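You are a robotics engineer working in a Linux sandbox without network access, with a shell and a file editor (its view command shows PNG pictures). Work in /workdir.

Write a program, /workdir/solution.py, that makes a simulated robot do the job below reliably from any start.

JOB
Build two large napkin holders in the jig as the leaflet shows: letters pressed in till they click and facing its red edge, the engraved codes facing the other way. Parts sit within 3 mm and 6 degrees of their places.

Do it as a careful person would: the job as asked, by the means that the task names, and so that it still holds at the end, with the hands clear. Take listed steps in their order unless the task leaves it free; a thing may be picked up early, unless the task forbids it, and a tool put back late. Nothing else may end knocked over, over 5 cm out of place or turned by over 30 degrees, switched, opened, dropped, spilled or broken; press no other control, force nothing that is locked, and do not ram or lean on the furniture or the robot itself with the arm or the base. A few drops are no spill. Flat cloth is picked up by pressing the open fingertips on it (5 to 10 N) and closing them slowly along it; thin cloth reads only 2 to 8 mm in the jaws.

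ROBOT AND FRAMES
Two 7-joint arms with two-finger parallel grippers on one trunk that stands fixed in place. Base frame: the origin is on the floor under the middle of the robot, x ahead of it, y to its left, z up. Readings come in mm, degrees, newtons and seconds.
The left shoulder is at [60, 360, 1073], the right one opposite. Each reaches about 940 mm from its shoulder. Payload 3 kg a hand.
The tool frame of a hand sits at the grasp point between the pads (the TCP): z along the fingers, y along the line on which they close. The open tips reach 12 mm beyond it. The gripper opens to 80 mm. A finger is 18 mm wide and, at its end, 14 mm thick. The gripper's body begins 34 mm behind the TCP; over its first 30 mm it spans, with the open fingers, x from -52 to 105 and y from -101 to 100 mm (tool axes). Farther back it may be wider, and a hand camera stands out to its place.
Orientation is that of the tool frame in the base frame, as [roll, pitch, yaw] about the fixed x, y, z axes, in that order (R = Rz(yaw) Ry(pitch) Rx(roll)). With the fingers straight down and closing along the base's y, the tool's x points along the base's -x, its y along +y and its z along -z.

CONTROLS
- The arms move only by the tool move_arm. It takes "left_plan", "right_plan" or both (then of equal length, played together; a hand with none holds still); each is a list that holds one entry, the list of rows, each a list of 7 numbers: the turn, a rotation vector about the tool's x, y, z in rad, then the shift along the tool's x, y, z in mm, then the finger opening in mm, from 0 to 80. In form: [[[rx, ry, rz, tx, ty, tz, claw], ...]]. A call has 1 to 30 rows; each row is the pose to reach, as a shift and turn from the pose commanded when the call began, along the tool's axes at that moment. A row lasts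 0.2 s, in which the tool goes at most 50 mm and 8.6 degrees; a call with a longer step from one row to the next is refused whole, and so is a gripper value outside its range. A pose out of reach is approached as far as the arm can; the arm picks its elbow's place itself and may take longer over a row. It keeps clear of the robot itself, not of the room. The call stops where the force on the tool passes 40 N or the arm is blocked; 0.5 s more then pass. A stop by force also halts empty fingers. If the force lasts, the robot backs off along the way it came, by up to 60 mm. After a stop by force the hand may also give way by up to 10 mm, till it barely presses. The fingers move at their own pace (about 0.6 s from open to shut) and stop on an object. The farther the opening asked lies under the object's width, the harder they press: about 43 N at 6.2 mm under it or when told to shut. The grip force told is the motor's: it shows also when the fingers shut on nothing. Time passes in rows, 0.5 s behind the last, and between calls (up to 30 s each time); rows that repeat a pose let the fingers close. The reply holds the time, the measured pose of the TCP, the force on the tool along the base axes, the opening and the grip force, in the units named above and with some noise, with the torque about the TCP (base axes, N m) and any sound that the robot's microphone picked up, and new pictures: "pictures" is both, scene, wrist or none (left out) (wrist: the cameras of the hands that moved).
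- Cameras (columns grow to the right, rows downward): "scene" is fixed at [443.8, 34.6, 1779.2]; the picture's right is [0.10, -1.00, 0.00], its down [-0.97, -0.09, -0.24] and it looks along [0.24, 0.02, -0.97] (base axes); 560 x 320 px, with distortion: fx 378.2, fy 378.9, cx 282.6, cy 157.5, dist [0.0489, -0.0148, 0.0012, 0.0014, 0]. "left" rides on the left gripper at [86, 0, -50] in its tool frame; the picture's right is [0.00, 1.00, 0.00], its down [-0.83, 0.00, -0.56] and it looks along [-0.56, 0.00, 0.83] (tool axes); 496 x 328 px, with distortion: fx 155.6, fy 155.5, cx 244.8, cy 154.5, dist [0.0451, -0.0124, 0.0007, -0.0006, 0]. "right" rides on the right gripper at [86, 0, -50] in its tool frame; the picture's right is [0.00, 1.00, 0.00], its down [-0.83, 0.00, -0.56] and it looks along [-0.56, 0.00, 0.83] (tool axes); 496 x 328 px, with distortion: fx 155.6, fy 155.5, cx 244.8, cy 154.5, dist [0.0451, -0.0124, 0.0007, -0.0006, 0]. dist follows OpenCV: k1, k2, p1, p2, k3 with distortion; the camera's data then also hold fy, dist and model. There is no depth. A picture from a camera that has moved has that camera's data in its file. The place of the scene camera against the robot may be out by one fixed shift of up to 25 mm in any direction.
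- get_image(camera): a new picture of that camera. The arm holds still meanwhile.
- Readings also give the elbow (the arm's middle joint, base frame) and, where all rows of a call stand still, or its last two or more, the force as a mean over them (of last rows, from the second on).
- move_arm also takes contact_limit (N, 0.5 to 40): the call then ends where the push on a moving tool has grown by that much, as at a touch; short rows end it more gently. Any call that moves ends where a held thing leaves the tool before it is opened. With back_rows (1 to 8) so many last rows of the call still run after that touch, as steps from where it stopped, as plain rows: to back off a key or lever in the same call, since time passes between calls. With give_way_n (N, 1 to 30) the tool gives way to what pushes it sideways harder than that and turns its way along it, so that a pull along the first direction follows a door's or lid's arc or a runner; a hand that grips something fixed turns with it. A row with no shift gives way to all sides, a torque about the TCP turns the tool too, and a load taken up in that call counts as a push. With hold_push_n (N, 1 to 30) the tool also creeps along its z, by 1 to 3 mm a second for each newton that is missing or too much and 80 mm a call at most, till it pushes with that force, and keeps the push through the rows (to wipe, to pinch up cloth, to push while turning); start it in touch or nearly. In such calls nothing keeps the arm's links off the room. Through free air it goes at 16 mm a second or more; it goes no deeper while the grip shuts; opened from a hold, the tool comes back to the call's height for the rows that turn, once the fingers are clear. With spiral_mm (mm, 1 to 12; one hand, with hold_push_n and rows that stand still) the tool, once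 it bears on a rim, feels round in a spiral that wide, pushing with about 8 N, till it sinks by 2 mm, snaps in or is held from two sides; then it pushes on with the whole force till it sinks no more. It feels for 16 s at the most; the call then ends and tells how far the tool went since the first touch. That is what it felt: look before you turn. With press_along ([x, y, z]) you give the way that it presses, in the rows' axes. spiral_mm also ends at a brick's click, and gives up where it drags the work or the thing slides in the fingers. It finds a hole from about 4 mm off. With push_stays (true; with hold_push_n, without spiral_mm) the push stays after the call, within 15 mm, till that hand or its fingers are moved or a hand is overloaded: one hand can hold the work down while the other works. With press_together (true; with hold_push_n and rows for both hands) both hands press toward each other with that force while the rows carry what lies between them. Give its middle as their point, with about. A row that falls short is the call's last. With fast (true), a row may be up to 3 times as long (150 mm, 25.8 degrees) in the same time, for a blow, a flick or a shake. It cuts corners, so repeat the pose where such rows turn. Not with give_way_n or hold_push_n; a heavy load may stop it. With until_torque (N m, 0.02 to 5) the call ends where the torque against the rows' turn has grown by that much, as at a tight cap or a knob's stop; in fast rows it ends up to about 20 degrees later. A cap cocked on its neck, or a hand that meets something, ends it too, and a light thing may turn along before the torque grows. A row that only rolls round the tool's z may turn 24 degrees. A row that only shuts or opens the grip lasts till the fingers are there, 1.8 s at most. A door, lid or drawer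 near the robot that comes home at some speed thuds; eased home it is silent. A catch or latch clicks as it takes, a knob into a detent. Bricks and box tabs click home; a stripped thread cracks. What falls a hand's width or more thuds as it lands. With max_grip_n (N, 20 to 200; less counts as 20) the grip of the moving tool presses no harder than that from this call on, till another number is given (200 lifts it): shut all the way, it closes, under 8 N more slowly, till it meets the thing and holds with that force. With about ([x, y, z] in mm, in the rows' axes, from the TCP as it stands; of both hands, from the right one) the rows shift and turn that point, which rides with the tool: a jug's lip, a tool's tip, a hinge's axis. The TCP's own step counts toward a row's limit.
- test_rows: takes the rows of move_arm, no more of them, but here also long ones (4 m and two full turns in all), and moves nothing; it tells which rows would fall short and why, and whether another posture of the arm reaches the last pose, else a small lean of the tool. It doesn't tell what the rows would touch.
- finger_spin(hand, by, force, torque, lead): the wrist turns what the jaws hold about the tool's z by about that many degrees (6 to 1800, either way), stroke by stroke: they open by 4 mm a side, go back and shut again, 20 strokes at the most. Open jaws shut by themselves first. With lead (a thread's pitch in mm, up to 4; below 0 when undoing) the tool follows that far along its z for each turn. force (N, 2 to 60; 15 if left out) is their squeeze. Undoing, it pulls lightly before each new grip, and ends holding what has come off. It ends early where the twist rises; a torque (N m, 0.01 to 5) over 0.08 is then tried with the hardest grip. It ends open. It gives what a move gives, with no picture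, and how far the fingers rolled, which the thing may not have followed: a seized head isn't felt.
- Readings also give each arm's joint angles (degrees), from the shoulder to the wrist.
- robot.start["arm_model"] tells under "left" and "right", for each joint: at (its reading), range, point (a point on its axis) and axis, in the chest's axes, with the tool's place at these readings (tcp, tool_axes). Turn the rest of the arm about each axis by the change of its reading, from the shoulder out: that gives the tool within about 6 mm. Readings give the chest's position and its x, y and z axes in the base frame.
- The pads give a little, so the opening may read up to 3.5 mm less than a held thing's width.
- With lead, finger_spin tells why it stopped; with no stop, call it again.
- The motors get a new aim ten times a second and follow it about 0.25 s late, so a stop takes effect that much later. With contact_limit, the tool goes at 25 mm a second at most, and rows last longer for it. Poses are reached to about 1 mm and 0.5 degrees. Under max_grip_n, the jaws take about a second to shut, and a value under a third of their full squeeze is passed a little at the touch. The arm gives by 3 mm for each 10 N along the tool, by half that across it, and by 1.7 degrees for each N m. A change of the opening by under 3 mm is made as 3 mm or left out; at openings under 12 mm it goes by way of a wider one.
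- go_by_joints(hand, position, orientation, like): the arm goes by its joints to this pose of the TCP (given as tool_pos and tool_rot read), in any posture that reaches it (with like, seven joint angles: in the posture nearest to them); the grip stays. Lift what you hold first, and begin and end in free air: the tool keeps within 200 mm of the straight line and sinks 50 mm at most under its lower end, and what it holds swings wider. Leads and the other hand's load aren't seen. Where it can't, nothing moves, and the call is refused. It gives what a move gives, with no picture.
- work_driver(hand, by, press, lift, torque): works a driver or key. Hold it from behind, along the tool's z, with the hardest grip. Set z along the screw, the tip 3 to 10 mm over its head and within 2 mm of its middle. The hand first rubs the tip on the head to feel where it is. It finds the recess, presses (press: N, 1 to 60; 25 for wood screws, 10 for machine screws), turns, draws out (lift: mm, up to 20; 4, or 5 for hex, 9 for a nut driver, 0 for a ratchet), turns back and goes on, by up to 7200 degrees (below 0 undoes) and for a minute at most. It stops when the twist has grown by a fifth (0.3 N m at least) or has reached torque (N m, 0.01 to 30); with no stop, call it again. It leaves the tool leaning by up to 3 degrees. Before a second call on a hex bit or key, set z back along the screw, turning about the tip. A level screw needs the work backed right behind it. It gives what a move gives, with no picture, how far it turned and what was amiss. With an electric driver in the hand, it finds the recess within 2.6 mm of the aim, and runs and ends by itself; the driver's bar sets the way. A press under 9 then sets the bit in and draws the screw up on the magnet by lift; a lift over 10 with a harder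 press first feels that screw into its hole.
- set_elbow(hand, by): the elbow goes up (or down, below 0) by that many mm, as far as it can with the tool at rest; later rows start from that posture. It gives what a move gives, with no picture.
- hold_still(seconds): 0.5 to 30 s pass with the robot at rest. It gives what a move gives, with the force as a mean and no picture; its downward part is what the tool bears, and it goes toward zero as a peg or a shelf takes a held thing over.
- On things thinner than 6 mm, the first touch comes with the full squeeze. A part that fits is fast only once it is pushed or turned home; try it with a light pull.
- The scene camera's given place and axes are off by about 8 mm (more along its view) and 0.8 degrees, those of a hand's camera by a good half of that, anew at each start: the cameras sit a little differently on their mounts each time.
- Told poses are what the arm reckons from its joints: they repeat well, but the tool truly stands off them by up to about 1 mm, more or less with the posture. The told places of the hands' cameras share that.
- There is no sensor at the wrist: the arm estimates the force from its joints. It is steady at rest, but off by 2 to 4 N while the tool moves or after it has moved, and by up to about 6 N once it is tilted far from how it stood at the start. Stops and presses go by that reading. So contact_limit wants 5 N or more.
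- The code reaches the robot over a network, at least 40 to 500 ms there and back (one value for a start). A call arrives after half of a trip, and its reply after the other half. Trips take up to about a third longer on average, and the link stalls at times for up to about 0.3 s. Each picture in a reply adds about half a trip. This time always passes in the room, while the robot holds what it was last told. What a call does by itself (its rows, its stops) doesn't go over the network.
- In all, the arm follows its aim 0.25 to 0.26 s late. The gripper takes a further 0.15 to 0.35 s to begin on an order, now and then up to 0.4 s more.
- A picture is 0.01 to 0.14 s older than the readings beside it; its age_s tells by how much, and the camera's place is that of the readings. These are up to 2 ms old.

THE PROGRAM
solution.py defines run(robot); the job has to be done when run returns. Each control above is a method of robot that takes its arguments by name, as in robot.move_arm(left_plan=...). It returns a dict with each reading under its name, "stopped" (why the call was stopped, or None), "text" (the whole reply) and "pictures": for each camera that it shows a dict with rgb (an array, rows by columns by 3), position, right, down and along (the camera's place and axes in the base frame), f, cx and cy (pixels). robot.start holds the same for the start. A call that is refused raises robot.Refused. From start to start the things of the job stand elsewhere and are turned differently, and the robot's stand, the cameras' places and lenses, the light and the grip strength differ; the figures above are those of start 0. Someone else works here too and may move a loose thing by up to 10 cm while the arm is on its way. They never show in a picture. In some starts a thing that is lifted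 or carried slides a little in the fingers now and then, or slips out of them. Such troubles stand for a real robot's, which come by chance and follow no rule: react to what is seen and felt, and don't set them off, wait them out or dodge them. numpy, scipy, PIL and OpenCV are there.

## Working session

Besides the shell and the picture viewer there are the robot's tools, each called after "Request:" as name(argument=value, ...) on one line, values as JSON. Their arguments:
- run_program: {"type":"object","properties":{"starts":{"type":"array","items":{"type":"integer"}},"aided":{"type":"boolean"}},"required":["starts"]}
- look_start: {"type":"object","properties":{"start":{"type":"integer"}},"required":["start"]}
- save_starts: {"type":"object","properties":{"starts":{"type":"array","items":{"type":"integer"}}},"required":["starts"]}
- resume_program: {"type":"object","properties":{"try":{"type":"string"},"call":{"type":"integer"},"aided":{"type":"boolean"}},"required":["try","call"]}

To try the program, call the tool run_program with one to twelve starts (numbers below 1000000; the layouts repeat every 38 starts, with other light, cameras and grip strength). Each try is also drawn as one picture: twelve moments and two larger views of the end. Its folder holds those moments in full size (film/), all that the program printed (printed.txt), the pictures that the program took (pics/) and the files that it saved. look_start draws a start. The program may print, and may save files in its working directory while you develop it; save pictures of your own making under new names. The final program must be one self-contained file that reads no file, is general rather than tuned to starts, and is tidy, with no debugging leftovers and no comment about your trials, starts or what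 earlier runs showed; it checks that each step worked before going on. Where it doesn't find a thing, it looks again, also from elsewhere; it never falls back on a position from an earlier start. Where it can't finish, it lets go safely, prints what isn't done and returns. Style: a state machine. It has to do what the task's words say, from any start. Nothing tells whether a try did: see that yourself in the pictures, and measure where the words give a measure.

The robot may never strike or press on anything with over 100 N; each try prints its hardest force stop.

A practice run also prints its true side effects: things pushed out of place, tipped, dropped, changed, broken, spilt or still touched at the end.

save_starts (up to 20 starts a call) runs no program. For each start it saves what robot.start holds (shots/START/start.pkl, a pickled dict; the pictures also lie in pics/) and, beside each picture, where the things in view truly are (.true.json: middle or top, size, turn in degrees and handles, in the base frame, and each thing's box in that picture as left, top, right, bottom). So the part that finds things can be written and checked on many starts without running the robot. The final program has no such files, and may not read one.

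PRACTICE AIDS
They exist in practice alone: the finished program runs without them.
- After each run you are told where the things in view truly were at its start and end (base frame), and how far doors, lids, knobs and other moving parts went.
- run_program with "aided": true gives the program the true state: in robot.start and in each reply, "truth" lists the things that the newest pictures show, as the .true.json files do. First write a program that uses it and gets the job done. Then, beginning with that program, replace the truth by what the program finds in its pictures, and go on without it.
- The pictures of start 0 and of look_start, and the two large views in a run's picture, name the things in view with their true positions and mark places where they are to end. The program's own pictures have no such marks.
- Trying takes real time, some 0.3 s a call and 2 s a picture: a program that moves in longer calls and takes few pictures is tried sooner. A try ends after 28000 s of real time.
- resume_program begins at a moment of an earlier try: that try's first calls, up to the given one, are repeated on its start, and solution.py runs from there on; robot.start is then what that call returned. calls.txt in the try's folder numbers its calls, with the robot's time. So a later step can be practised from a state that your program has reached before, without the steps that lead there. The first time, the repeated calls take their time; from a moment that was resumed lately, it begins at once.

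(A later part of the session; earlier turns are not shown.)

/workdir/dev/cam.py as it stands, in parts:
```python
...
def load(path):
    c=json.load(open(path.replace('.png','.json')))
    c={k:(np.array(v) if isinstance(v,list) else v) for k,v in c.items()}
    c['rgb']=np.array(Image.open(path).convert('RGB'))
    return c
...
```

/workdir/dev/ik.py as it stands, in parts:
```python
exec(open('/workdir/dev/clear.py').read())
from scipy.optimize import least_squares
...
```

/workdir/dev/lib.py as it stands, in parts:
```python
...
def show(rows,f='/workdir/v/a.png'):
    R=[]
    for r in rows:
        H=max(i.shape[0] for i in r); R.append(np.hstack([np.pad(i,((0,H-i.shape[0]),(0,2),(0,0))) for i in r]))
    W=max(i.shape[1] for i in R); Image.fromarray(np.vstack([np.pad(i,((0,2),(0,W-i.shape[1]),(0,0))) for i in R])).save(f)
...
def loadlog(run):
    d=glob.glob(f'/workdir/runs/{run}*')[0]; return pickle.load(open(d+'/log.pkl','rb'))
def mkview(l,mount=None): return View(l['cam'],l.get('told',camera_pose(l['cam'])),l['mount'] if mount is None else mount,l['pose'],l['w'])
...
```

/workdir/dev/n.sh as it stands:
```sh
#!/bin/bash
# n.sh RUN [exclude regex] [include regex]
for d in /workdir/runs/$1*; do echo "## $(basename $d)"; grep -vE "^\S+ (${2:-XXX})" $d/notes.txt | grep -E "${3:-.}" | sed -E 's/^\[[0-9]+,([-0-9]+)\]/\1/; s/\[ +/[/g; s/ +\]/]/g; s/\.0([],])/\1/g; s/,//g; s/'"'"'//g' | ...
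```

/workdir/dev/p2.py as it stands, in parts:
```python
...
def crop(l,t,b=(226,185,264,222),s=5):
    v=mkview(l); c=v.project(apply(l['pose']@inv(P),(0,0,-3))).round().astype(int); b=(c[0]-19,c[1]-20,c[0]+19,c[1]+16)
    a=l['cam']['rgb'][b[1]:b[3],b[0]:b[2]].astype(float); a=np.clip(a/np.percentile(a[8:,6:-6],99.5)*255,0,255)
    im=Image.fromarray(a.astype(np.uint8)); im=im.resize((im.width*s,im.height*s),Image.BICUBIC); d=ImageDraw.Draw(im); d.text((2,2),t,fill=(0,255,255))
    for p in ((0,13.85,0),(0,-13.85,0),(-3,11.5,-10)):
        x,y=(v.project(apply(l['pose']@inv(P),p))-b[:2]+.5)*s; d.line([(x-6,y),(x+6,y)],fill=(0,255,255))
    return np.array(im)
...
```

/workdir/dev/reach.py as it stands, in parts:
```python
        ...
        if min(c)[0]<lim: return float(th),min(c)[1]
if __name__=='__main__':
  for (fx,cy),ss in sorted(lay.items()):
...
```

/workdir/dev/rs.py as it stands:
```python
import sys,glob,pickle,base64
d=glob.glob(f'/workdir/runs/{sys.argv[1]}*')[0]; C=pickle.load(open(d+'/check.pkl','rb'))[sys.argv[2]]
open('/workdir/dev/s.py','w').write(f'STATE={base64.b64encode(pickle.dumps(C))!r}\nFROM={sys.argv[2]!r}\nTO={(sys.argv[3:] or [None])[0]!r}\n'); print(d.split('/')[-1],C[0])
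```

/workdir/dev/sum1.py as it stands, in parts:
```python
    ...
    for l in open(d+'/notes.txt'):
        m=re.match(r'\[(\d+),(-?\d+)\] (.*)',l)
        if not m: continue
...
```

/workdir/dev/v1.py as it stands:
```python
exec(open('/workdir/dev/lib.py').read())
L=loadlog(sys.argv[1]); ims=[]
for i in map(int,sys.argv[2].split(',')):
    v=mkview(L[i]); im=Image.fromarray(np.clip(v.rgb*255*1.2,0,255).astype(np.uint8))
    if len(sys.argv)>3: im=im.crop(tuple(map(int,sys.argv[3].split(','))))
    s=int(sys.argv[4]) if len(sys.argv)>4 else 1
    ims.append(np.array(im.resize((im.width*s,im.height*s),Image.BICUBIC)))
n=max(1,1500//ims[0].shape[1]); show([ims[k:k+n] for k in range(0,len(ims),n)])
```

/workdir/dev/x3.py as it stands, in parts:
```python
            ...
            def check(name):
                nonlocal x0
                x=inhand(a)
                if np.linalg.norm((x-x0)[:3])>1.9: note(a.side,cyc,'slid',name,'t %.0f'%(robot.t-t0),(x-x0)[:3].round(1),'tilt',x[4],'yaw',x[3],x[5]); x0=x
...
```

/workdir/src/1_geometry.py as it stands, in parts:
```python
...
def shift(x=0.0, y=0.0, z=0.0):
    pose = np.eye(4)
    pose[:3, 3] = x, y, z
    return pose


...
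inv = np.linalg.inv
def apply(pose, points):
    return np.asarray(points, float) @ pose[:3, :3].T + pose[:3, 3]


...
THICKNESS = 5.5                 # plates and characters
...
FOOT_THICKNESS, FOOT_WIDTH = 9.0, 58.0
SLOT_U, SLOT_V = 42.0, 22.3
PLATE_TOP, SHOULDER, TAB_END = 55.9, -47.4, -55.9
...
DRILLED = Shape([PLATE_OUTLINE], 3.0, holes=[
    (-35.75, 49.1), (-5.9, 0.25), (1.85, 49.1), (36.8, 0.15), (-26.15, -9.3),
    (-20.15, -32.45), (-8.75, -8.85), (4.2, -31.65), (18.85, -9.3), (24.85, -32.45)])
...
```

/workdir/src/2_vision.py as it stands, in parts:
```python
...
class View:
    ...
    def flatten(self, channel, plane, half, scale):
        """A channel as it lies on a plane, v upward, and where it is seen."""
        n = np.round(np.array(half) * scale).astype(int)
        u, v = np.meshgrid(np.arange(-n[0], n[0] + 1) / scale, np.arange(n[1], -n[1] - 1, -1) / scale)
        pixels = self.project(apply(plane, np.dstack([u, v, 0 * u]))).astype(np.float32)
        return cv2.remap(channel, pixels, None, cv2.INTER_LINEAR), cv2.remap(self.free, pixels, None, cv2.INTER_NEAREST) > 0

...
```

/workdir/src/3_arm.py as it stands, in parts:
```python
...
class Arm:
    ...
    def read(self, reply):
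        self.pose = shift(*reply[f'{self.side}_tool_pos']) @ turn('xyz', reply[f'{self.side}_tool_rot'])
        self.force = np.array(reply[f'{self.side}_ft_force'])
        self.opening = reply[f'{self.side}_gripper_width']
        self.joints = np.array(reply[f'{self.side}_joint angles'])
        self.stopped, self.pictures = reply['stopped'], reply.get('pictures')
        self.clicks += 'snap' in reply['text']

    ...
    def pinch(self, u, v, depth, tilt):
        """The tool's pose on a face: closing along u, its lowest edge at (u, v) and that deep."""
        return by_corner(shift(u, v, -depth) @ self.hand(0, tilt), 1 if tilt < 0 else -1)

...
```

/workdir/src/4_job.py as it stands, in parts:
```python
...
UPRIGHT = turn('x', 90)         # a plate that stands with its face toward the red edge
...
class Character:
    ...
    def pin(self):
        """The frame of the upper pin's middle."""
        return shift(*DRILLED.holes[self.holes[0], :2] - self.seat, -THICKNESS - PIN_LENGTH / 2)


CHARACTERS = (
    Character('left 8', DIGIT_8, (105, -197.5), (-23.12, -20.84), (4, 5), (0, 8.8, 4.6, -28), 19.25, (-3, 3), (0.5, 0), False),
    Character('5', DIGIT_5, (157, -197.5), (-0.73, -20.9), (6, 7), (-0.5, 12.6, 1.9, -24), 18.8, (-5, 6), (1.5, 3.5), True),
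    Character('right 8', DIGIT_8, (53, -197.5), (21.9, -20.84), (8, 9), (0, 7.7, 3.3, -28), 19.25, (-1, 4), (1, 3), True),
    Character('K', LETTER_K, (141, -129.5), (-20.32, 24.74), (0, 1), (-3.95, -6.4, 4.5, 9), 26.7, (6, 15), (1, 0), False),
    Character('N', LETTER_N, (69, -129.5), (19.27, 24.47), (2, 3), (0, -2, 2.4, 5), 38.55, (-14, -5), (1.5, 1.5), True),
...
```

View /workdir/runs/067_start10/film.png

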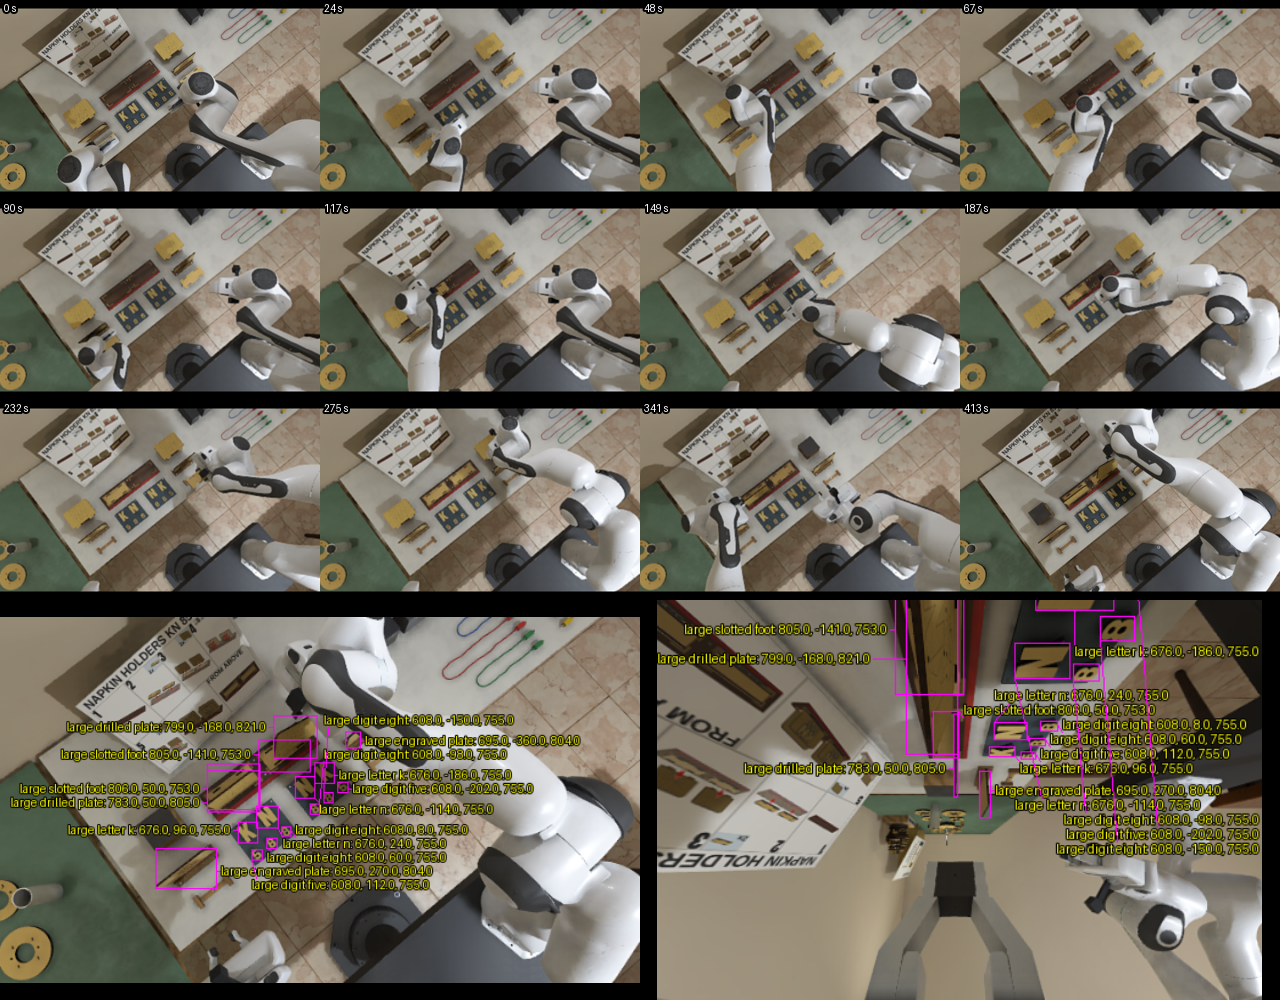

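```bash
cd /workdir && for s in 0 22 25 8; do W=150 dev/n.sh 067_start$s 'touch|fork|end|before|grip|hang|push|hung' . | awk '/== r1/,/== dismiss1/' | head -22; done
```

```text
119 == r1
121 right 8 [-0.14 0.05 -0.01 0.07 0.05 -0.06] 0.92 0.91
122 plate [-0.43 0.81 0.27 0.02 0.22 -0.43] 5 0.44
123 in hand [-0. 0.2 -0. -0.6] 0.88 17.80
123 plate [0.06 0.43 0.11 0.2 0.52 0.42] 5 0.55
123 settle [0.1 0.3 -0.] [0.3 -0.4 0.3] [-0.2 0.3 0.2] [-0.3 0. -0.2] [-0.2 0.2 0.1]
125 plate [-0.02 0.76 0.1 0.41 1.08 0.16] 3 0.61
126 == K1
128 K [-0.12 0.31 -0.19 -0.06 -0.1 0.18] 0.98 0.96
129 plate [0.31 0.94 -0.19 0.09 -0.03 -1.73] 1 0.73
130 in hand [0.71 0.14 0.27 -0.] 0.79 25.50
130 plate [2.04 -0.53 0.57 1. 1.39 0.82] 2 0.47
132 == N1
134 N [-0.02 0.22 0.26 -0.08 -0.22 0.07] 0.98 0.94
135 plate [-0.96 -0.52 0.21 -0.38 0.29 -1.63] 1 0.67
136 in hand [0.3 0.05 0.32 0.02] 0.68 37.40
136 plate [0.2 0.39 -0.04 0.21 -0.43 -0.92] 1 0.59
138 plate [-1.99 0.98 -0. -0.08 -0.09 -1.79] 0 0.59
139 in hand [-0.19 -0.04 0.78 0.01] 0.63 37.40
139 plate [0.3 1.08 -0.14 0.24 -0.15 -0.9] 1 0.59
141 plate [-0.33 1.03 -0.11 0.24 0.59 -1.75] 0 0.64
142 plate [-1.17 1.25 -0.17 -0.19 0.56 -2.13] 0 0.55
99 == r1
101 right 8 [0.36 0.32 0.06 0.1 -0.1 0.43] 0.82 0.91
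102 plate [-0.21 0.38 0.14 0.51 1.04 0.15] 4 0.49
103 in hand [0. 0. -0. -0.2] 0.88 17.60
103 plate [0.37 0.3 0.12 0.54 0.81 0.08] 5 0.72
105 plate [0. 0.64 0.12 0.69 0.97 0.19] 3 0.69
106 == K1
108 K [0.3 0.48 0.12 -0.25 -0.01 0.15] 0.97 0.98
109 plate [0.72 1.39 -0.1 0.68 0.06 -0.9] 2 0.78
110 in hand [0.19 -0.04 0.32 -0.] 0.69 25.60
110 plate [-0.32 1.04 0.04 1.02 -0.01 0.18] 3 0.56
112 == N1
114 N [0.07 0.2 0.3 -0.03 -0.14 0.14] 0.96 0.98
115 plate [0.12 0.05 0.02 0.77 0.39 -1.05] 2 0.70
116 in hand [-0.09 -0.07 -0.51 0.01] 0.68 37.40
116 plate [0.58 -0.7 0.41 1.38 1.26 2.12] 1 0.56
116 settle [0.1 0.5 0.1] [0.3 -0.5 -0.3] [-0.3 -0.1 0.1] [-0.3 -0.4 0.4] [-0. -0.2 0.2]
118 plate [0.44 -0.6 0.79 -3.57 0.68 -0.63] 0 0.55
119 plate [0.09 -0.85 0.83 -3.53 0.92 -0.9] 0 0.56
120 plate [-0.22 -0.41 0.74 -3.59 0.79 -1.73] 0 0.59
121 in hand [-0.15 -0.07 -0.48 0.02] 0.61 37.40
121 plate [-0.29 -0.54 0.5 1.07 0.67 1.42] 1 0.60
100 == r1
102 right 8 [0.44 0.84 -0.41 0.24 -0. 0.13] 0.91 0.82
102 settle [0.3 0. 0.3] [-0.2 -0.4 0.3] [0.1 -0.3 -0.7] [-0. 0.3 -0.]
103 plate [-0.54 0.49 0.2 0.03 0.22 -0.44] 5 0.36
104 in hand [-0. -0. -0. 0.2] 0.84 17.80
104 plate [1.16 0.07 0.02 0.14 0.21 1.4] 5 0.56
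106 plate [0.91 0.44 0.04 0.62 0.8 0.94] 2 0.69
107 == K1
109 K [0.4 0.57 -0.34 -0.11 -0.01 0.09] 0.98 0.95
110 plate [-0.37 1.24 -0.19 0.08 -0.16 0.49] 2 0.79
111 in hand [0.11 -0.13 -0.36 0.] 0.71 25.70
111 plate [0.39 0.89 -0.06 -0.29 -0.15 1.29] 2 0.75
113 == N1
115 N [0.24 -0.01 -0.21 0.2 -0.07 0.05] 0.97 0.93
116 plate [-0.52 0.31 -0.12 -0.2 -0.57 -0.75] 2 0.76
117 in hand [0.12 -0.21 -0.25 0.01] 0.60 37.30
117 plate [0.8 0.34 -0.16 -0.39 -0.84 0.33] 1 0.74
119 plate [-1.13 1.25 -0.35 0.23 -0.67 -0.57] 1 0.68
120 plate [-1.59 1.16 -0.18 -0.26 -0.43 -1.07] 1 0.70
121 in hand [0.21 -0.08 -0.92 0.01] 0.81 37.30
121 plate [0.02 0.93 -0.08 -0.08 -0.69 0.26] 1 0.75
123 plate [-0.93 1.5 -0.47 0.36 -0.83 -0.27] 1 0.66
100 == r1
102 right 8 [0.35 0.08 -0.54 -0.1 -0.07 0.39] 0.78 0.84
102 ! go_by_joints heard: thud | stopped (right hand): the held thing left the tool; the commanded pose is now the measured one
102 CHAR FAILED right 8 the right arm was stopped (stopped (right hand): the held thing left the tool; the commanded pose is now the measured one)
102 ! move_arm heard: thud
103 == K1
105 K [0.3 0.65 -0.01 -0.05 -0.09 0.05] 0.99 1.00
105 settle [-0.2 -0.2 0.4] [0.8 0. -0.3] [-0. 0.4 -0.1] [0.1 0.3 -0.4] [-0.4 0.3 -0.2] [-0.4 0.2 -0.2]
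106 plate [-0.18 0.31 -0.02 -0.15 0.51 -0.8] 4 0.86
107 in hand [0.34 -0.01 -0.19 -0.] 0.90 25.50
107 plate [1.95 0.05 -0. 0.11 0.42 1.16] 3 0.71
109 == N1
111 N [0.08 0.35 0.45 0.21 -0.11 -0.02] 0.97 1.00
112 plate [-0.78 0.19 0.05 0.01 0.24 -1.42] 4 0.73
113 in hand [-0.23 -0.02 -0.09 0.02] 0.91 37.30
113 plate [2.39 0.34 -0.15 0.08 0.19 0.67] 1 0.65
115 plate [-0.1 0.8 0.02 0.36 0.75 0.43] 3 0.69
116 in hand [-0.45 -0.08 0.07 0.01] 0.74 37.30
116 plate [1.18 0.87 -0.15 0.27 0.16 0.45] 1 0.73
118 plate [0.19 0.62 0.18 0.21 0.86 0.56] 2 0.69
119 plate [-0.16 0.77 0.09 0.34 0.67 0.05] 2 0.69
120 == dismiss1
```

```bash
cd /workdir && cat > dev/sum2.py <<'E'
import glob,re,sys,numpy as np
np.set_printoptions(precision=1,suppress=True,linewidth=200)
def vec(t): return np.array(re.findall(r'-?\d+\.?\d*(?:e[-+]\d+)?',t[t.index('[')+1:t.index(']')]),float)
for d in sorted(glob.glob(f'runs/{sys.argv[1]}*')):
    rows={}; name=None; prev=''
    for l in open(d+'/notes.txt'):
        t=l.split('] ',1)[1].strip() if '] ' in l else ''
        if t.startswith('=='): name=t[3:]
        if t.startswith('plate') and name[0] in 'l5rKN': P=vec(t)
        if t.startswith('before'):
            a=t.split(); rows.setdefault(name,[]).append([P[3],P[4],float(a[1]),float(a[2]),np.nan])
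        if t.startswith('hang'): rows[name][-1][4]=float(t.split()[-1])
        if t.startswith('push') and np.isnan(rows[name][-1][4]): rows[name][-1][4]=0 if 'click' in t else 99
    for k in '01':
        if 'l'+k not in rows: continue
        ref=np.mean([rows[n+k][0][:2] for n in 'l5r' if n+k in rows],0)
        s=f'{d[-7:]} {k} ref {ref} '
        for n in 'l5rKN':
            if n+k in rows: s+=f' {n}:'+''.join('(%.1f,%.1f)%s'%(r[0]+r[2]-ref[0],r[1]+r[3]-ref[1],'' if r[4]<7.65 else '~' if r[4]<8.6 else 'X') for r in rows[n+k][:5])
        print(s)
E
python3 dev/sum2.py 067
```

```text
_start0 0 ref [0.6 0.8]  l:(0.1,0.4) 5:(0.3,0.2) r:(-0.4,0.3) K:(-1.6,0.1) N:(-1.3,0.4)
_start0 1 ref [0.3 0.6]  l:(-0.3,0.4) 5:(0.4,0.3)~(0.6,1.2)~(0.2,-0.7)~(1.6,0.3)~(-0.6,0.4)X r:(-0.1,0.2) K:(0.7,1.1) N:(-0.1,-0.7)X(-0.0,0.6)~(-0.4,-1.6)X(1.0,-0.4)~
start13 0 ref [-0.3  0.7]  l:(0.0,0.2) 5:(-0.0,0.4) K:(0.2,-0.6) N:(-0.2,0.2)
start13 1 ref [0.1 0.7]  l:(-0.2,0.2) 5:(-0.2,0.3) r:(0.4,0.4) K:(0.7,-0.1) N:(0.2,-0.1)
start14 0 ref [0.1 0.7]  l:(0.2,0.3) 5:(0.1,0.2) r:(-0.3,0.4) K:(-1.3,-0.1) N:(-1.5,0.2)
start16 0 ref [-0.1  1.1]  l:(0.2,0.3) 5:(0.6,0.2) r:(-0.8,0.4) K:(-0.8,-0.3) N:(-0.8,0.0)
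start16 1 ref [0.2 1.2]  l:(-0.3,0.3) 5:(0.1,0.3) r:(0.2,0.3) K:(-0.2,0.9) N:(-0.9,-0.0)~
start19 0 ref [-0.5  0.5]  l:(0.5,0.2) 5:(0.0,0.3) r:(-0.5,0.4) K:(-0.6,-0.2) N:(-0.7,0.2)
start19 1 ref [-0.7  1.9]  l:(-0.0,0.5)X(0.0,1.5) 5:(0.0,0.1)~(0.0,1.5)~(-0.1,-0.7)X(0.8,0.7)X(-1.4,0.3)X
start22 0 ref [-1.   0.5]  l:(0.1,0.5) 5:(-0.1,0.1) r:(-0.0,0.3) K:(-1.5,-0.5) N:(-1.6,0.0)
start22 1 ref [0.2 0.9]  l:(-0.2,0.4) 5:(-0.1,0.3) r:(0.3,0.2) K:(0.8,-0.6) N:(1.2,0.6)~(0.9,1.1)
start25 0 ref [0.2 0.5]  l:(-0.5,0.3) 5:(0.2,0.2) r:(0.3,0.4) K:(-1.0,-0.4) N:(-1.4,0.1)
start25 1 ref [-0.6  0.4]  l:(-0.5,0.4) 5:(-0.3,0.4) r:(0.8,0.1) K:(0.3,-0.2) N:(0.2,-0.9)X(0.5,0.3)~(0.6,-2.1)X(1.4,-0.7)~(-0.7,-0.7)X
_start3 0 ref [-0.6  1.2]  l:(-0.1,0.3) 5:(0.0,0.2) r:(0.0,0.4) K:(-0.5,0.2) N:(-0.5,0.4)
_start3 1 ref [0.2 0.4]  l:(-0.6,0.2) 5:(-0.1,0.3) r:(0.6,0.5) K:(0.4,-0.2) N:(-0.1,-0.3)
_start4 0 ref [-0.2  0.6]  l:(-0.4,0.2) 5:(0.0,0.2) r:(0.3,0.5) K:(-1.0,-0.2)
_start6 0 ref [-0.7  1.2]  l:(-0.0,0.4) 5:(0.5,0.2) r:(-0.5,0.3) K:(-0.5,-0.4) N:(-0.5,-0.1)
_start6 1 ref [0.2 1. ]  l:(-0.2,0.2) 5:(-0.1,0.2) r:(0.3,0.6) K:(0.4,-0.2) N:(-0.4,-0.2)
_start8 0 ref [-0.2  1.1]  l:(-0.1,0.3) 5:(0.1,0.3) r:(0.0,0.3) K:(-0.3,-0.0) N:(-0.3,0.4)
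_start8 1 ref [-0.7  0.6]  l:(-0.3,0.4) 5:(0.3,0.2) K:(0.8,0.1) N:(0.8,-0.1)X(0.9,1.0)
```

```bash
cd /workdir && python3 dev/v1.py 067_start25 110,111,116,117,119,82 60,40,440,260 2 && cp v/a.png v/b.png
```

```text
(no output)
```

View /workdir/v/b.png

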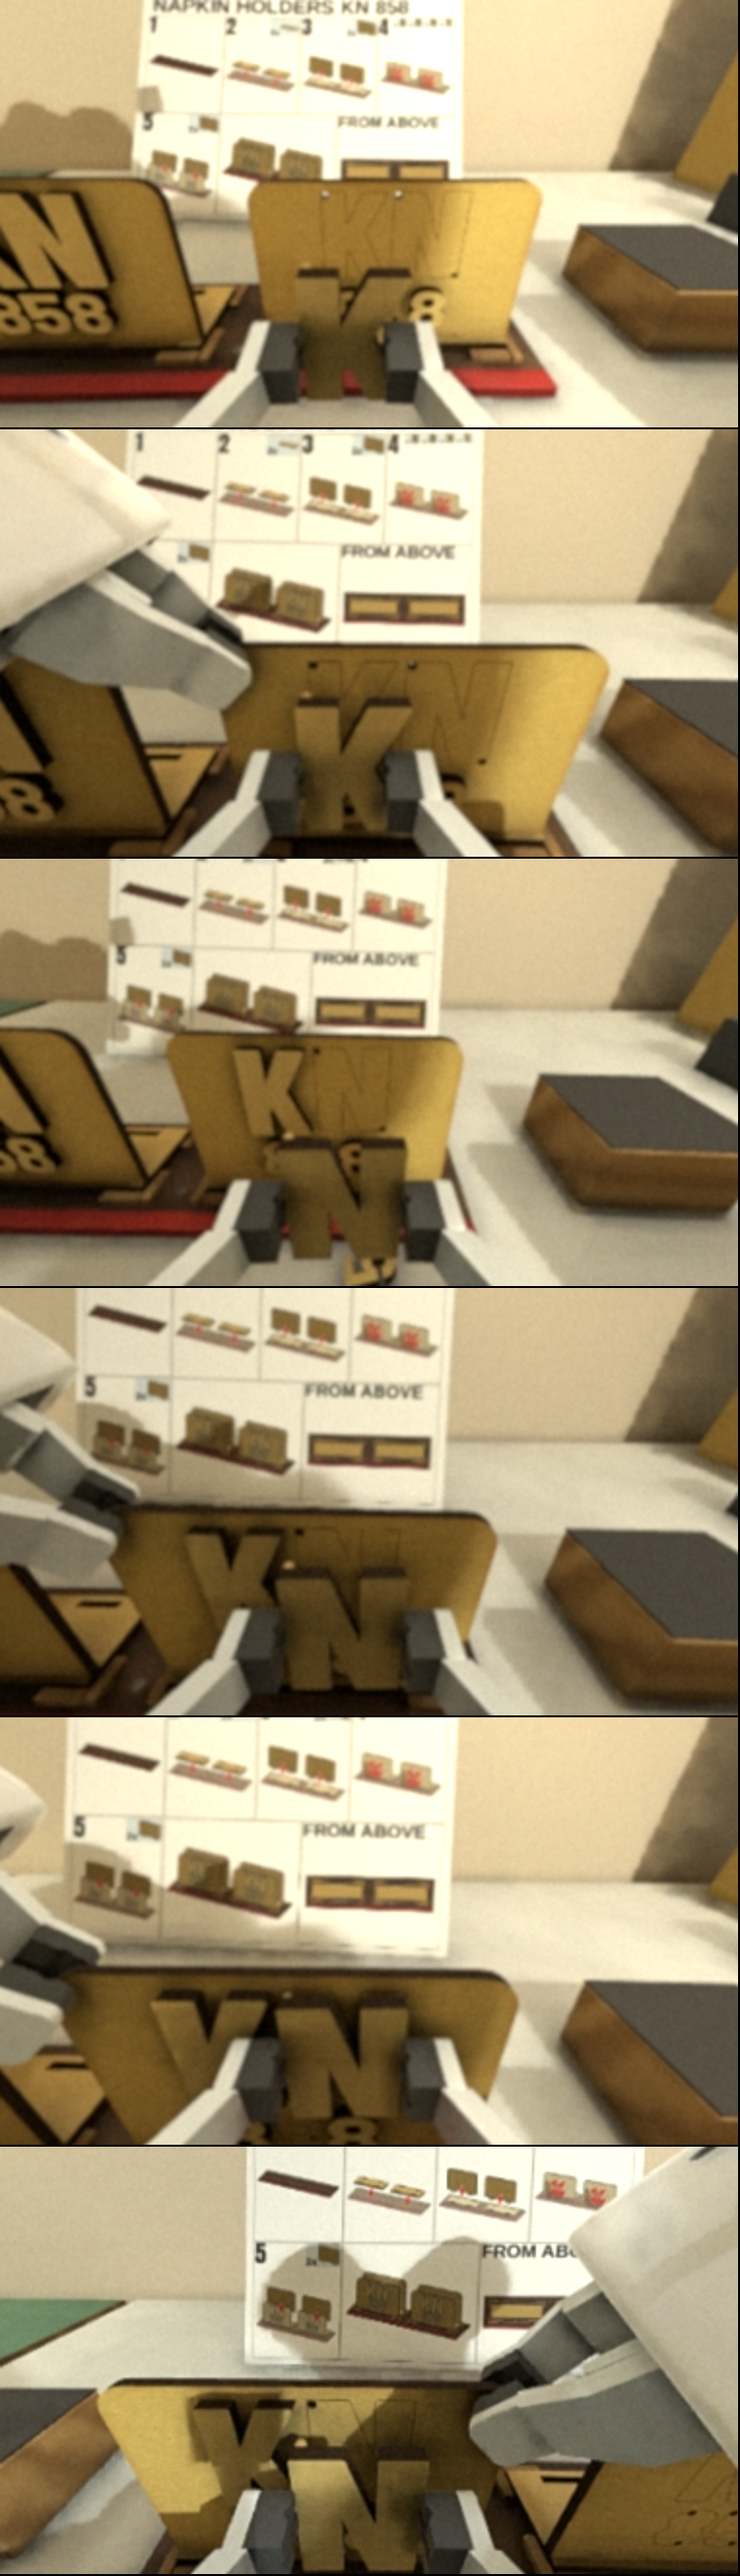

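```bash
cd /workdir && cat > dev/sum3.py <<'E'
exec(open('/workdir/dev/clear.py').read())
import re
np.set_printoptions(precision=1,suppress=True,linewidth=200)
def vec(t): return np.array(re.findall(r'-?\d+\.?\d*(?:e[-+]\d+)?',t[t.index('[')+1:t.index(']')]),float)
CH={c.name[0]:c for c in CHARACTERS}
for d in sorted(glob.glob(f'runs/{sys.argv[1]}*')):
    Lg=pickle.load(open(d+'/log.pkl','rb')); C=pickle.load(open(d+'/check.pkl','rb')); rows={}
    for l in open(d+'/notes.txt'):
        m=re.match(r'\[(\d+),(-?\d+)\] (.*)',l)
        if not m: continue
        t=m[3].strip(); i=int(m[2])
        if t.startswith('=='): name=t[3:]
        if name[0] not in CH or len(name)!=2: continue
        k=int(name[1]); c=CH[name[0]]; arm=(L,R)[k]; nom=C[name][1][k]['kit']['pocket']@shift(0,-SLOT_V-THICKNESS/2,FOOT_THICKNESS-SHOULDER)@UPRIGHT
        if t.startswith('plate'): P=vec(t)
        if t.startswith('grip'): held=inv(arm.pinch(*c.pinch))@shift(0,*vec(t)[4:])
        if t.startswith('in hand'): e=vec(t); H=held@shift(e[1],0,e[3]); ev=e[2]
        if t.startswith('before'):
            a=t.split(); B=apply(inv(nom)@Lg[i]['pose']@H,(*c.pin[:2,3],0))[:2]-DRILLED.holes[c.holes[0],:2]; rows.setdefault(name,[]).append([P[3:5],B,None,99,ev])
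        if t.startswith('hang'):
            rows[name][-1][2]=apply(inv(nom)@Lg[i]['pose']@H,(*c.pin[:2,3],0))[:2]-DRILLED.holes[c.holes[0],:2]; rows[name][-1][3]=float(t.split()[-1])
    for k in '01':
        if 'N'+k not in rows: continue
        ref=np.mean([rows[n+k][0][0] for n in 'l5r' if n+k in rows],0)
        print(d[-7:],k,ref,' '.join(f'{n}:'+'|'.join(f'{r[1]-ref}>{r[2]-ref}{r[3]:.1f}'+(f' ev{r[4]:.1f}' if n=='N' else '') for r in rows[n+k][:3 if n=='N' else 1]) for n in '5rN' if n+k in rows).replace('[ ','[').replace(' ]',']').replace('  ',' '))
E
python3 dev/sum3.py 067
```

```text
_start0 0 [0.6 0.8] 5:[0.8 0.7]>[0.4 0.7]7.1 r:[0.2 0.3]>[0.1 0.5]6.8 N:[-1.2 0.5]>[-1.1 1.]6.9 ev-0.9
_start0 1 [0.3 0.6] 5:[0.9 0.4]>[0.7 0.4]8.3 r:[0.2 0.5]>[0.3 0.4]6.6 N:[0.5 -0.3]>[-0. -0.]10.3 ev0.3|[0.5 1.]>[-0.  0.6]8.4 ev0.8|[0.1 -1.3]>[-0.4 -1.4]11.6 ev0.8
start13 0 [-0.3  0.7] 5:[0.5 0.2]>[0.2 0.]6.8 N:[-0.1 -0.1]>[-0.2 -0.1]6.4 ev-0.7
start13 1 [0.1 0.7] 5:[0.2 0.1]>[-0.1 0.2]6.9 r:[1.2 -0.1]>[0.6 -0.]6.8 N:[1. -0.2]>[1.1 0.1]6.7 ev-0.4
start14 0 [0.1 0.7] 5:[0.6 0.7]>[0.5 1.]6.8 r:[0.1 0.3]>[-0.1 0.4]6.8 N:[-1.5 0.7]>[-0.8 0.7]7.2 ev-0.4
start14 1 [0.6 0.9] 5:[0.7 0.1]>[0.3 0.3]6.9 N:[0.2 -0.6]>[0.1 -0.2]8.2 ev-0.5|[0.1 0.8]>[0.1 0.7]7.0 ev-0.6
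start16 0 [-0.1  1.1] 5:[1.1 0.8]>[1.1 0.8]7.0 r:[-0.5 0.5]>[-0.5 0.3]7.0 N:[-1.  0.2]>[-0.7 0.1]6.5 ev-1.0
start16 1 [0.2 1.2] 5:[0.6 0.4]>[0. 0.2]6.8 r:[0.5 -0.]>[0.3 0.3]6.8 N:[-0.2 -0.1]>[-0.4 0.6]7.7 ev-0.5
start19 0 [-0.5  0.5] 5:[0.3 0.5]>[-0.2 0.4]6.8 r:[0.1 0.4]>[-0.  0.2]6.5 N:[-0.5 0.2]>[0.1 0.3]6.8 ev-0.6
start22 0 [-1.   0.5] 5:[0.2 0.3]>[0.7 0.3]7.0 r:[0.2 0.6]>[0.5 0.3]6.8 N:[-1.5 0.1]>[-1.4 0.]6.5 ev-0.8
start22 1 [0.2 0.9] 5:[0.6 0.6]>[0.2 0.4]6.9 r:[0.5 0.5]>[0.7 0.4]6.7 N:[1. 1.]>[0.4 0.3]8.3 ev-0.5|[0.3 1.5]>[0.4 0.6]7.3 ev-0.5
start25 0 [0.2 0.5] 5:[0.8 0.4]>[0.7 0.5]5.6 r:[0.9 -0.4]>[0.5 0.5]7.0 N:[-1.4 0.3]>[-1.1 0.1]7.1 ev-0.2
start25 1 [-0.6  0.4] 5:[0.6 0.6]>[0.1 -0.]7.1 r:[1.1 0.2]>[1.1 0.3]6.8 N:[0.6 -1.1]>[0.4 -0.3]8.7 ev-0.2|[1.2 0.4]>[0.8 -0.]8.3 ev-0.9|[1.2 -2.2]>[0.9 -2.1]10.3 ev-0.8
_start3 0 [-0.6  1.2] 5:[0.6 0.8]>[1.1 0.5]7.0 r:[0.5 0.2]>[0.9 0.5]7.2 N:[-0.6 0.7]>[-0.2 0.7]7.3 ev0.3
_start3 1 [0.2 0.4] 5:[0.3 0.3]>[0.6 0.3]7.0 r:[0.7 -0.2]>[0.7 0.2]6.9 N:[0.2 -0.3]>[-0.1 -0.2]6.8 ev0.0
_start6 0 [-0.7  1.2] 5:[0.9 0.6]>[1. 0.6]7.0 r:[0.3 0.5]>[-0.2 0.3]7.1 N:[-0.7 -0.1]>[-0.9 0.3]6.7 ev-1.0
_start6 1 [0.2 1. ] 5:[0.3 0.2]>[0.4 0.2]7.1 r:[0.8 0.4]>[0.8 0.5]7.0 N:[0.2 -0.2]>[0.2 -0.2]7.0 ev-0.3
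_start8 0 [-0.2  1.1] 5:[0.5 0.8]>[0.6 0.6]6.9 r:[0.2 0.3]>[0.4 0.5]7.0 N:[0. 0.5]>[0.1 0.3]6.9 ev-0.2
_start8 1 [-0.7  0.6] 5:[0.8 0.2]>[0.4 -0.1]7.0 N:[1.4 -0.8]>[1.1 -0.4]10.0 ev-0.1|[1.4 0.7]>[1.5 0.4]7.5 ev0.1
```

```bash
cd /workdir && for s in 0 19 25; do W=130 dev/n.sh 067_start$s 'fork|end|settle' . | awk '/== 51/,/== r1/' | grep -vE "plate" | awk 'NR<10 || /touch|grip|FAIL| 5 \[|!/' | head -30; done;  W=130 dev/n.sh 067_start19 'fork|end|settle' . | awk '/== l1/,/== 51/'
```

```text
93 == 51
95 5 [-0.23 -0.12 -0.34 0.06 -0.02 -0.14] 0.92 0.84
95 touch 0.41 [-1.9 -3.4 8.4]
95 grip [-0.1 0. 0.15 0.36 0.3 -0.08] 17.40 19.50
97 in hand [-0. -0. -0. 0.] 0.88 17.40
98 before 0 0.30 [(eight [779 -18 785] -90 90)]
99 hang 6.00 force 5.40 kin 7.50 depth 8.28
100 in hand [-0. -0. -0. 0.] 0.87 17.40
101 before 0 1.40 [(eight [779 -18 785] -89 90)]
111 CHAR FAILED 5 the 5 did not find its holes
114 5 [-0.3 -0.4 -0.04 0.02 0.04 0.17] 0.91 0.89
114 touch 0.11 [-1.4 -2.5 8.7]
114 grip [-0.1 0.18 -0.23 -0.16 0.01 -0.07] 17.40 19.80
95 == 51
97 5 [-1.27 -1.13 0.76 0.3 -0.03 -0.15] 0.92 0.79
97 touch -0.23 [-3. -0.4 7.9]
97 grip [-0.1 0.18 -0.06 0.07 -0.27 -0.08] 17.70 16.90
99 in hand [-0. -0.4 0. -0.2] 0.89 17.60
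100 before 0 0.30 [(eight [680 -118 785] -90 90)]
101 hang 6.00 force 5.80 kin 8.18 depth 8.43
102 in hand [-0. -0.4 0. 0.] 0.88 17.60
103 before 0 1.40 [(eight [679 -118 785] -90 90)]
114 CHAR FAILED 5 the 5 did not find its holes
117 5 [-0.6 -0.97 0.3 0.02 0.04 -0.48] 0.92 0.89
117 touch 0.22 [-6.1 -1.2 11.1]
117 grip [-0.1 -0. -0.01 -0.25 -0.21 0.02] 17.60 16.90
133 CHAR FAILED 5 the 5 did not find its holes
134 ! move_arm stopped in row 3 (right hand): the held thing left the tool; the commanded pose is now the measured one
134 MOVE FAILED target [517.4 -203.27 780.46 180. 24. 0.17] at [517.4 -203.5 780.3 180. 24. 0.2] q [-6.6 32.7 23.1 121.8 -7.7 51.4
134 FAILED the right arm did not get to its pose (stopped in row 3 (right hand): the held thing left the tool; the commanded pose 
93 == 51
95 5 [0.4 0.51 -1.06 -0.13 -0.07 -0.06] 0.92 0.75
95 touch 0.48 [-2. 2.5 7.1]
95 grip [-0.1 -0. -0.08 -0.09 -0.05 0.02] 17.60 17.10
97 in hand [0. 0. 0. 0.4] 0.84 17.60
98 before 0 0.30 [(eight [829 -116 785] -90 91)]
99 hang 6.00 force 3.70 kin 6.53 depth 7.12
99 hung 2.50 23.50
99 push 5 8 11 12 12 14 17 22 24 30 32 w -11.00 
99 CHAR FAILED 5 the 5 did not click
85 == l1
87 left 8 [-1.5 -1.07 1.02 0.02 0.04 -0.09] 0.91 0.89
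87 touch 0.11 [-5.1 0.1 10.7]
87 grip [-0.1 0. 0.08 -0.2 0.07 -0.09] 17.80 19.30
88 plate [0.71 0.31 0.27 -0.88 1.82 -1.26] 10 0.46
89 plate [0.66 0.16 0.22 -0.69 2.19 -0.7] 9 0.64
90 plate [1.27 0.15 0.23 -0.68 2.16 -0.19] 9 0.64
91 in hand [0. -1. 0. 1.] 0.90 17.80
91 plate [0.24 0.27 0.22 -0.71 2.08 -0.86] 9 0.61
92 before 0 0.30 [(eight [673 -119 784] -87 91)]
92 push 8 13 15 17 20 24 27 w -2.50 
93 in hand [-0. -1.2 0. 0.8] 0.90 17.20
93 plate [0.72 0.02 0.14 -0.68 2.01 -0.71] 9 0.58
94 before 0 1.40 [(eight [673 -119 785] -88 90)]
94 push 6 9 11 15 16 20 23 20 w -4.00 click 
95 == 51
```

```bash
cd /workdir && cat > dev/v2.py <<'E'
exec(open('/workdir/dev/lib.py').read())
# v2.py box scale run:i,j run:i ...
b=tuple(map(int,sys.argv[1].split(','))); s=int(sys.argv[2]); rows=[]
for a in sys.argv[3:]:
    r,ii=a.split(':'); L=loadlog(r); ims=[]
    for i in map(int,ii.split(',')):
        rgb=np.asarray(L[i]['cam']['rgb'])/255; im=Image.fromarray((255*rgb**0.75).astype(np.uint8)).crop(b)
        ims.append(np.array(im.resize((im.width*s,im.height*s),Image.BICUBIC)))
    rows.append(ims)
show(rows)
E
python3 dev/v2.py 185,160,305,235 3 067_start19:99,100,101,105 067_start0:97,98,99,118 067_start25:97,98,99,64; grep mount runs/067_start19/notes.txt
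```

```text
[33,11] mount [-0.47 -0.42  0.03 -5.95  2.89 11.49] 0.10 22
[40,11] mount [-0.47 -0.42  0.04 -5.94  2.86 11.56] 0.10 22
[104,29] mount [-0.67  0.02 -0.29  0.41 -0.53 -1.94] 0.10 22
[111,29] mount [-0.7   0.01 -0.29  0.34 -1.56  0.29] 0.09 22
```

View /workdir/v/a.png

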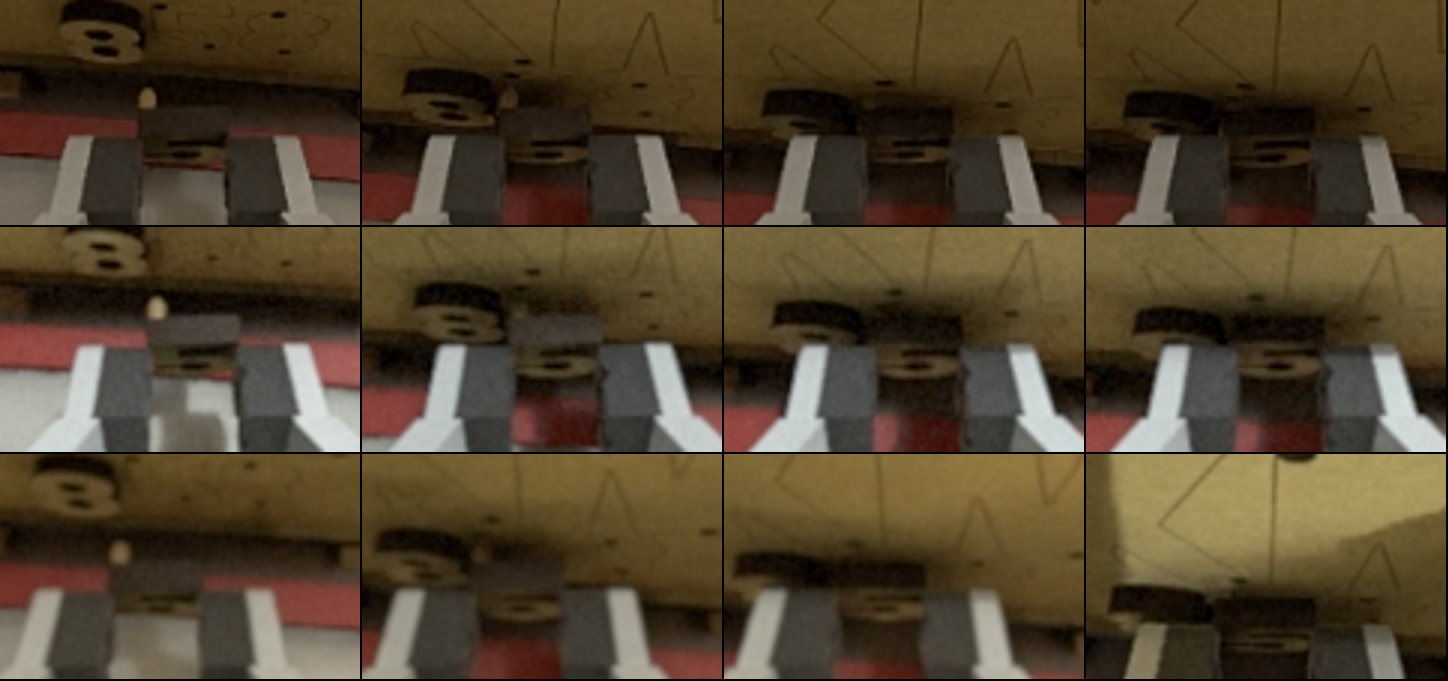

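```bash
cd /workdir && sed -e "s/    for k in '01':/    for n in sys.argv[2:]:\n        for r in rows[n]: print(n,r[0],r[1],'>',r[2],'%.1f'%r[3])\n    for k in '':/" dev/sum3.py > dev/sum4.py && python3 dev/sum4.py 067_start19 50 51;  python3 dev/sum4.py 067_start0 51; W=200 dev/n.sh 067_start19 XX 'plate' | awk '$1>=98 && $1<=103'; python3 - <<'E'
import pickle
L=pickle.load(open('/workdir/runs/067_start19/log.pkl','rb'))
for i in (63,64,96,97,99,100,101,116,119,120,121): print(i,[(t['name'][-5:],t['centre'],t['yaw'],t['tilt']) for t in L[i]['truth'] if 'five' in t['name']], L[i]['pose'][:3,3], L[i]['q'])
E
```

```text
50 [-0.5  0.5] [-0.2  1. ] > [-0.7  0.9] 6.8
51 [-0.7  1.7] [-0.3  2.1] > [-0.5  2.6] 8.4
51 [-0.7  2. ] [-0.3  3.6] > [-0.8  3.3] 8.0
51 [-0.8  2. ] [0.1 1.7] > [-0.1  1.6] 9.8
51 [-1.1  2.3] [0.9 2.5] > [-0.2  3. ] 8.7
51 [-0.9  1.9] [-1.6  2.5] > [-1.7  2.3] 9.8
51 [-1.   2.1] [-0.4  2.4] > [-0.7  2.3] 8.5
51 [-0.8  1.9] [-0.3  3.2] > [-0.3  3.2] 8.6
51 [-0.8  1.9] [-0.   1.4] > [0.1 1.8] 8.9
51 [-1.1  2.1] [0.5 2.2] > [-0.2  2.5] 8.2
51 [-1.   1.9] [-1.6  2.1] > [-1.7  2.2] 8.3
51 [0.7 0.6] [1.1 1. ] > [0.9 1. ] 8.3
51 [0.8 0.4] [1.3 1.8] > [1.2 1.2] 8.0
51 [0.5 0.7] [0.9 0.1] > [0.5 0.4] 8.3
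51 [0.7 0.6] [2.7 0.9] > [1.4 1.1] 8.1
51 [0.9 0.7] [0.2 0.8] > [-0.1  0.6] 9.1
51 [0.6 0.6] [1.1 1. ] > [0.9 0.9] 7.0
98 plate [-0.12 0.23 0.17 -0.96 2.12 -1.33] 7 0.62
99 plate [0.52 0.1 0.21 -0.67 1.73 -0.95] 8 0.58
101 plate [0.28 0.05 0.25 -0.73 1.99 -1.23] 5 0.58
102 plate [0.34 0.51 0.24 -0.67 2.02 -0.44] 8 0.60
63 [(' five', [672.0, 51.0, 786.0], -87.0, 88), (' five', [508.0, -202.0, 755.0], -90.0, 0)] [654.4  51.2 794.6] [  32.2   41.2    0.5  110.8 -129.6   44.   -24. ]
64 [(' five', [678.0, 51.0, 786.0], -87.0, 88), (' five', [508.0, -202.0, 755.0], -90.0, 0)] [660.6  51.7 794.5] [  31.9   41.8    0.4  109.7 -129.7   43.4  -24.3]
96 [(' five', [679.0, 52.0, 785.0], -91.0, 90), (' five', [508.0, -202.0, 755.0], -90.0, 0)] [ 441.  -203.6  810.4] [  -8.9   20.    27.3  137.8   -2.2   47.2 -159.4]
97 [(' five', [679.0, 52.0, 785.0], -91.0, 90), (' five', [508.0, -202.0, 755.0], -90.0, 0)] [ 482.4 -202.   811.2] [  -8.2   24.6   25.7  129.7   -4.5   51.  -158.9]
99 [(' five', [679.0, 52.0, 785.0], -91.0, 90), (' five', [656.0, -140.0, 784.0], -85.0, 87)] [ 639.2 -139.9  794.6] [  27.6   35.    -3.3  122.2 -152.9   42.7   -9.8]
100 [(' five', [679.0, 52.0, 785.0], -91.0, 90), (' five', [673.0, -141.0, 784.0], -85.0, 88)] [ 656.  -140.5  794.7] [  26.8   36.6   -3.5  119.2 -153.4   41.8  -10.1]
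101 [(' five', [679.0, 52.0, 785.0], -91.0, 90), (' five', [677.0, -140.0, 784.0], -85.0, 88)] [ 660.5 -140.2  795.1] [  26.7   37.1   -3.5  118.3 -153.2   41.6  -10.2]
116 [(' five', [679.0, 52.0, 785.0], -91.0, 90), (' five', [509.0, -203.0, 755.0], -90.0, 0)] [ 441.4 -203.6  811. ] [  -9.5   20.    27.9  137.7   -2.3   47.3 -159.5]
119 [(' five', [679.0, 52.0, 785.0], -91.0, 90), (' five', [656.0, -140.0, 785.0], -84.0, 87)] [ 639.1 -140.   795. ] [  27.8   35.1   -3.4  122.3 -152.5   43.2   -9.7]
120 [(' five', [679.0, 52.0, 785.0], -91.0, 90), (' five', [673.0, -141.0, 785.0], -84.0, 87)] [ 656.1 -140.5  794.9] [  26.8   36.7   -3.3  119.3 -152.8   42.3  -10.4]
121 [(' five', [679.0, 52.0, 785.0], -91.0, 90), (' five', [677.0, -140.0, 785.0], -84.0, 87)] [ 660.5 -140.2  794.8] [  26.5   37.1   -3.3  118.4 -153.    41.7  -10.4]
```

```bash
cd /workdir && cat > dev/f1.py <<'E'
exec(open('/workdir/dev/clear.py').read())
import re
np.set_printoptions(precision=1,suppress=True,linewidth=200)
def vec(t): return np.array(re.findall(r'-?\d+\.?\d*(?:e[-+]\d+)?',t[t.index('[')+1:t.index(']')]),float)
CH={c.name[0]:c for c in CHARACTERS}
def samples(run,which):
  for d in sorted(glob.glob(f'/workdir/runs/{run}*')):
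    Lg=pickle.load(open(d+'/log.pkl','rb'))
    for l in open(d+'/notes.txt'):
        m=re.match(r'\[(\d+),(-?\d+)\] (.*)',l)
        if not m: continue
        t=m[3].strip(); i=int(m[2])
        if t.startswith('=='): name=t[3:]; n=0
        if name[0] not in which or len(name)!=2: continue
        k=int(name[1]); c=CH[name[0]]; arm=(L,R)[k]
        if t.startswith('grip'): held=inv(arm.pinch(*c.pinch))@shift(0,*vec(t)[4:]); n=0
        if t.startswith('in hand'): e=vec(t); H=held@shift(e[1],0,e[3]); n+=1
        if t.startswith(('in hand','hang')): yield d[-7:],name,n,t,i,c,Lg[i],H
if __name__=='__main__':
    ims=[]
    for s,name,n,t,i,c,l,H in samples('067','5'):
        if n>1: continue
        v=mkview(l); pose=v.tool@H
        im,_=v.flatten(v.rgb,pose,(16,22),4); im=np.clip(im/np.percentile(im[30:150,25:105],97),0,1)**0.8*255
        im=Image.fromarray(im.astype(np.uint8)); d=ImageDraw.Draw(im); d.text((0,0),f'{s[-2:]} {name} {t[:2]}',fill=(0,255,255))
        for p in c.shape.points[::3]: d.point((64+p[0]*4,88-p[1]*4),fill=(0,255,255))
        ims.append(np.array(im))
    show([ims[k:k+12] for k in range(0,len(ims),12)])
E
python3 dev/f1.py
```

```text
(no output)
```

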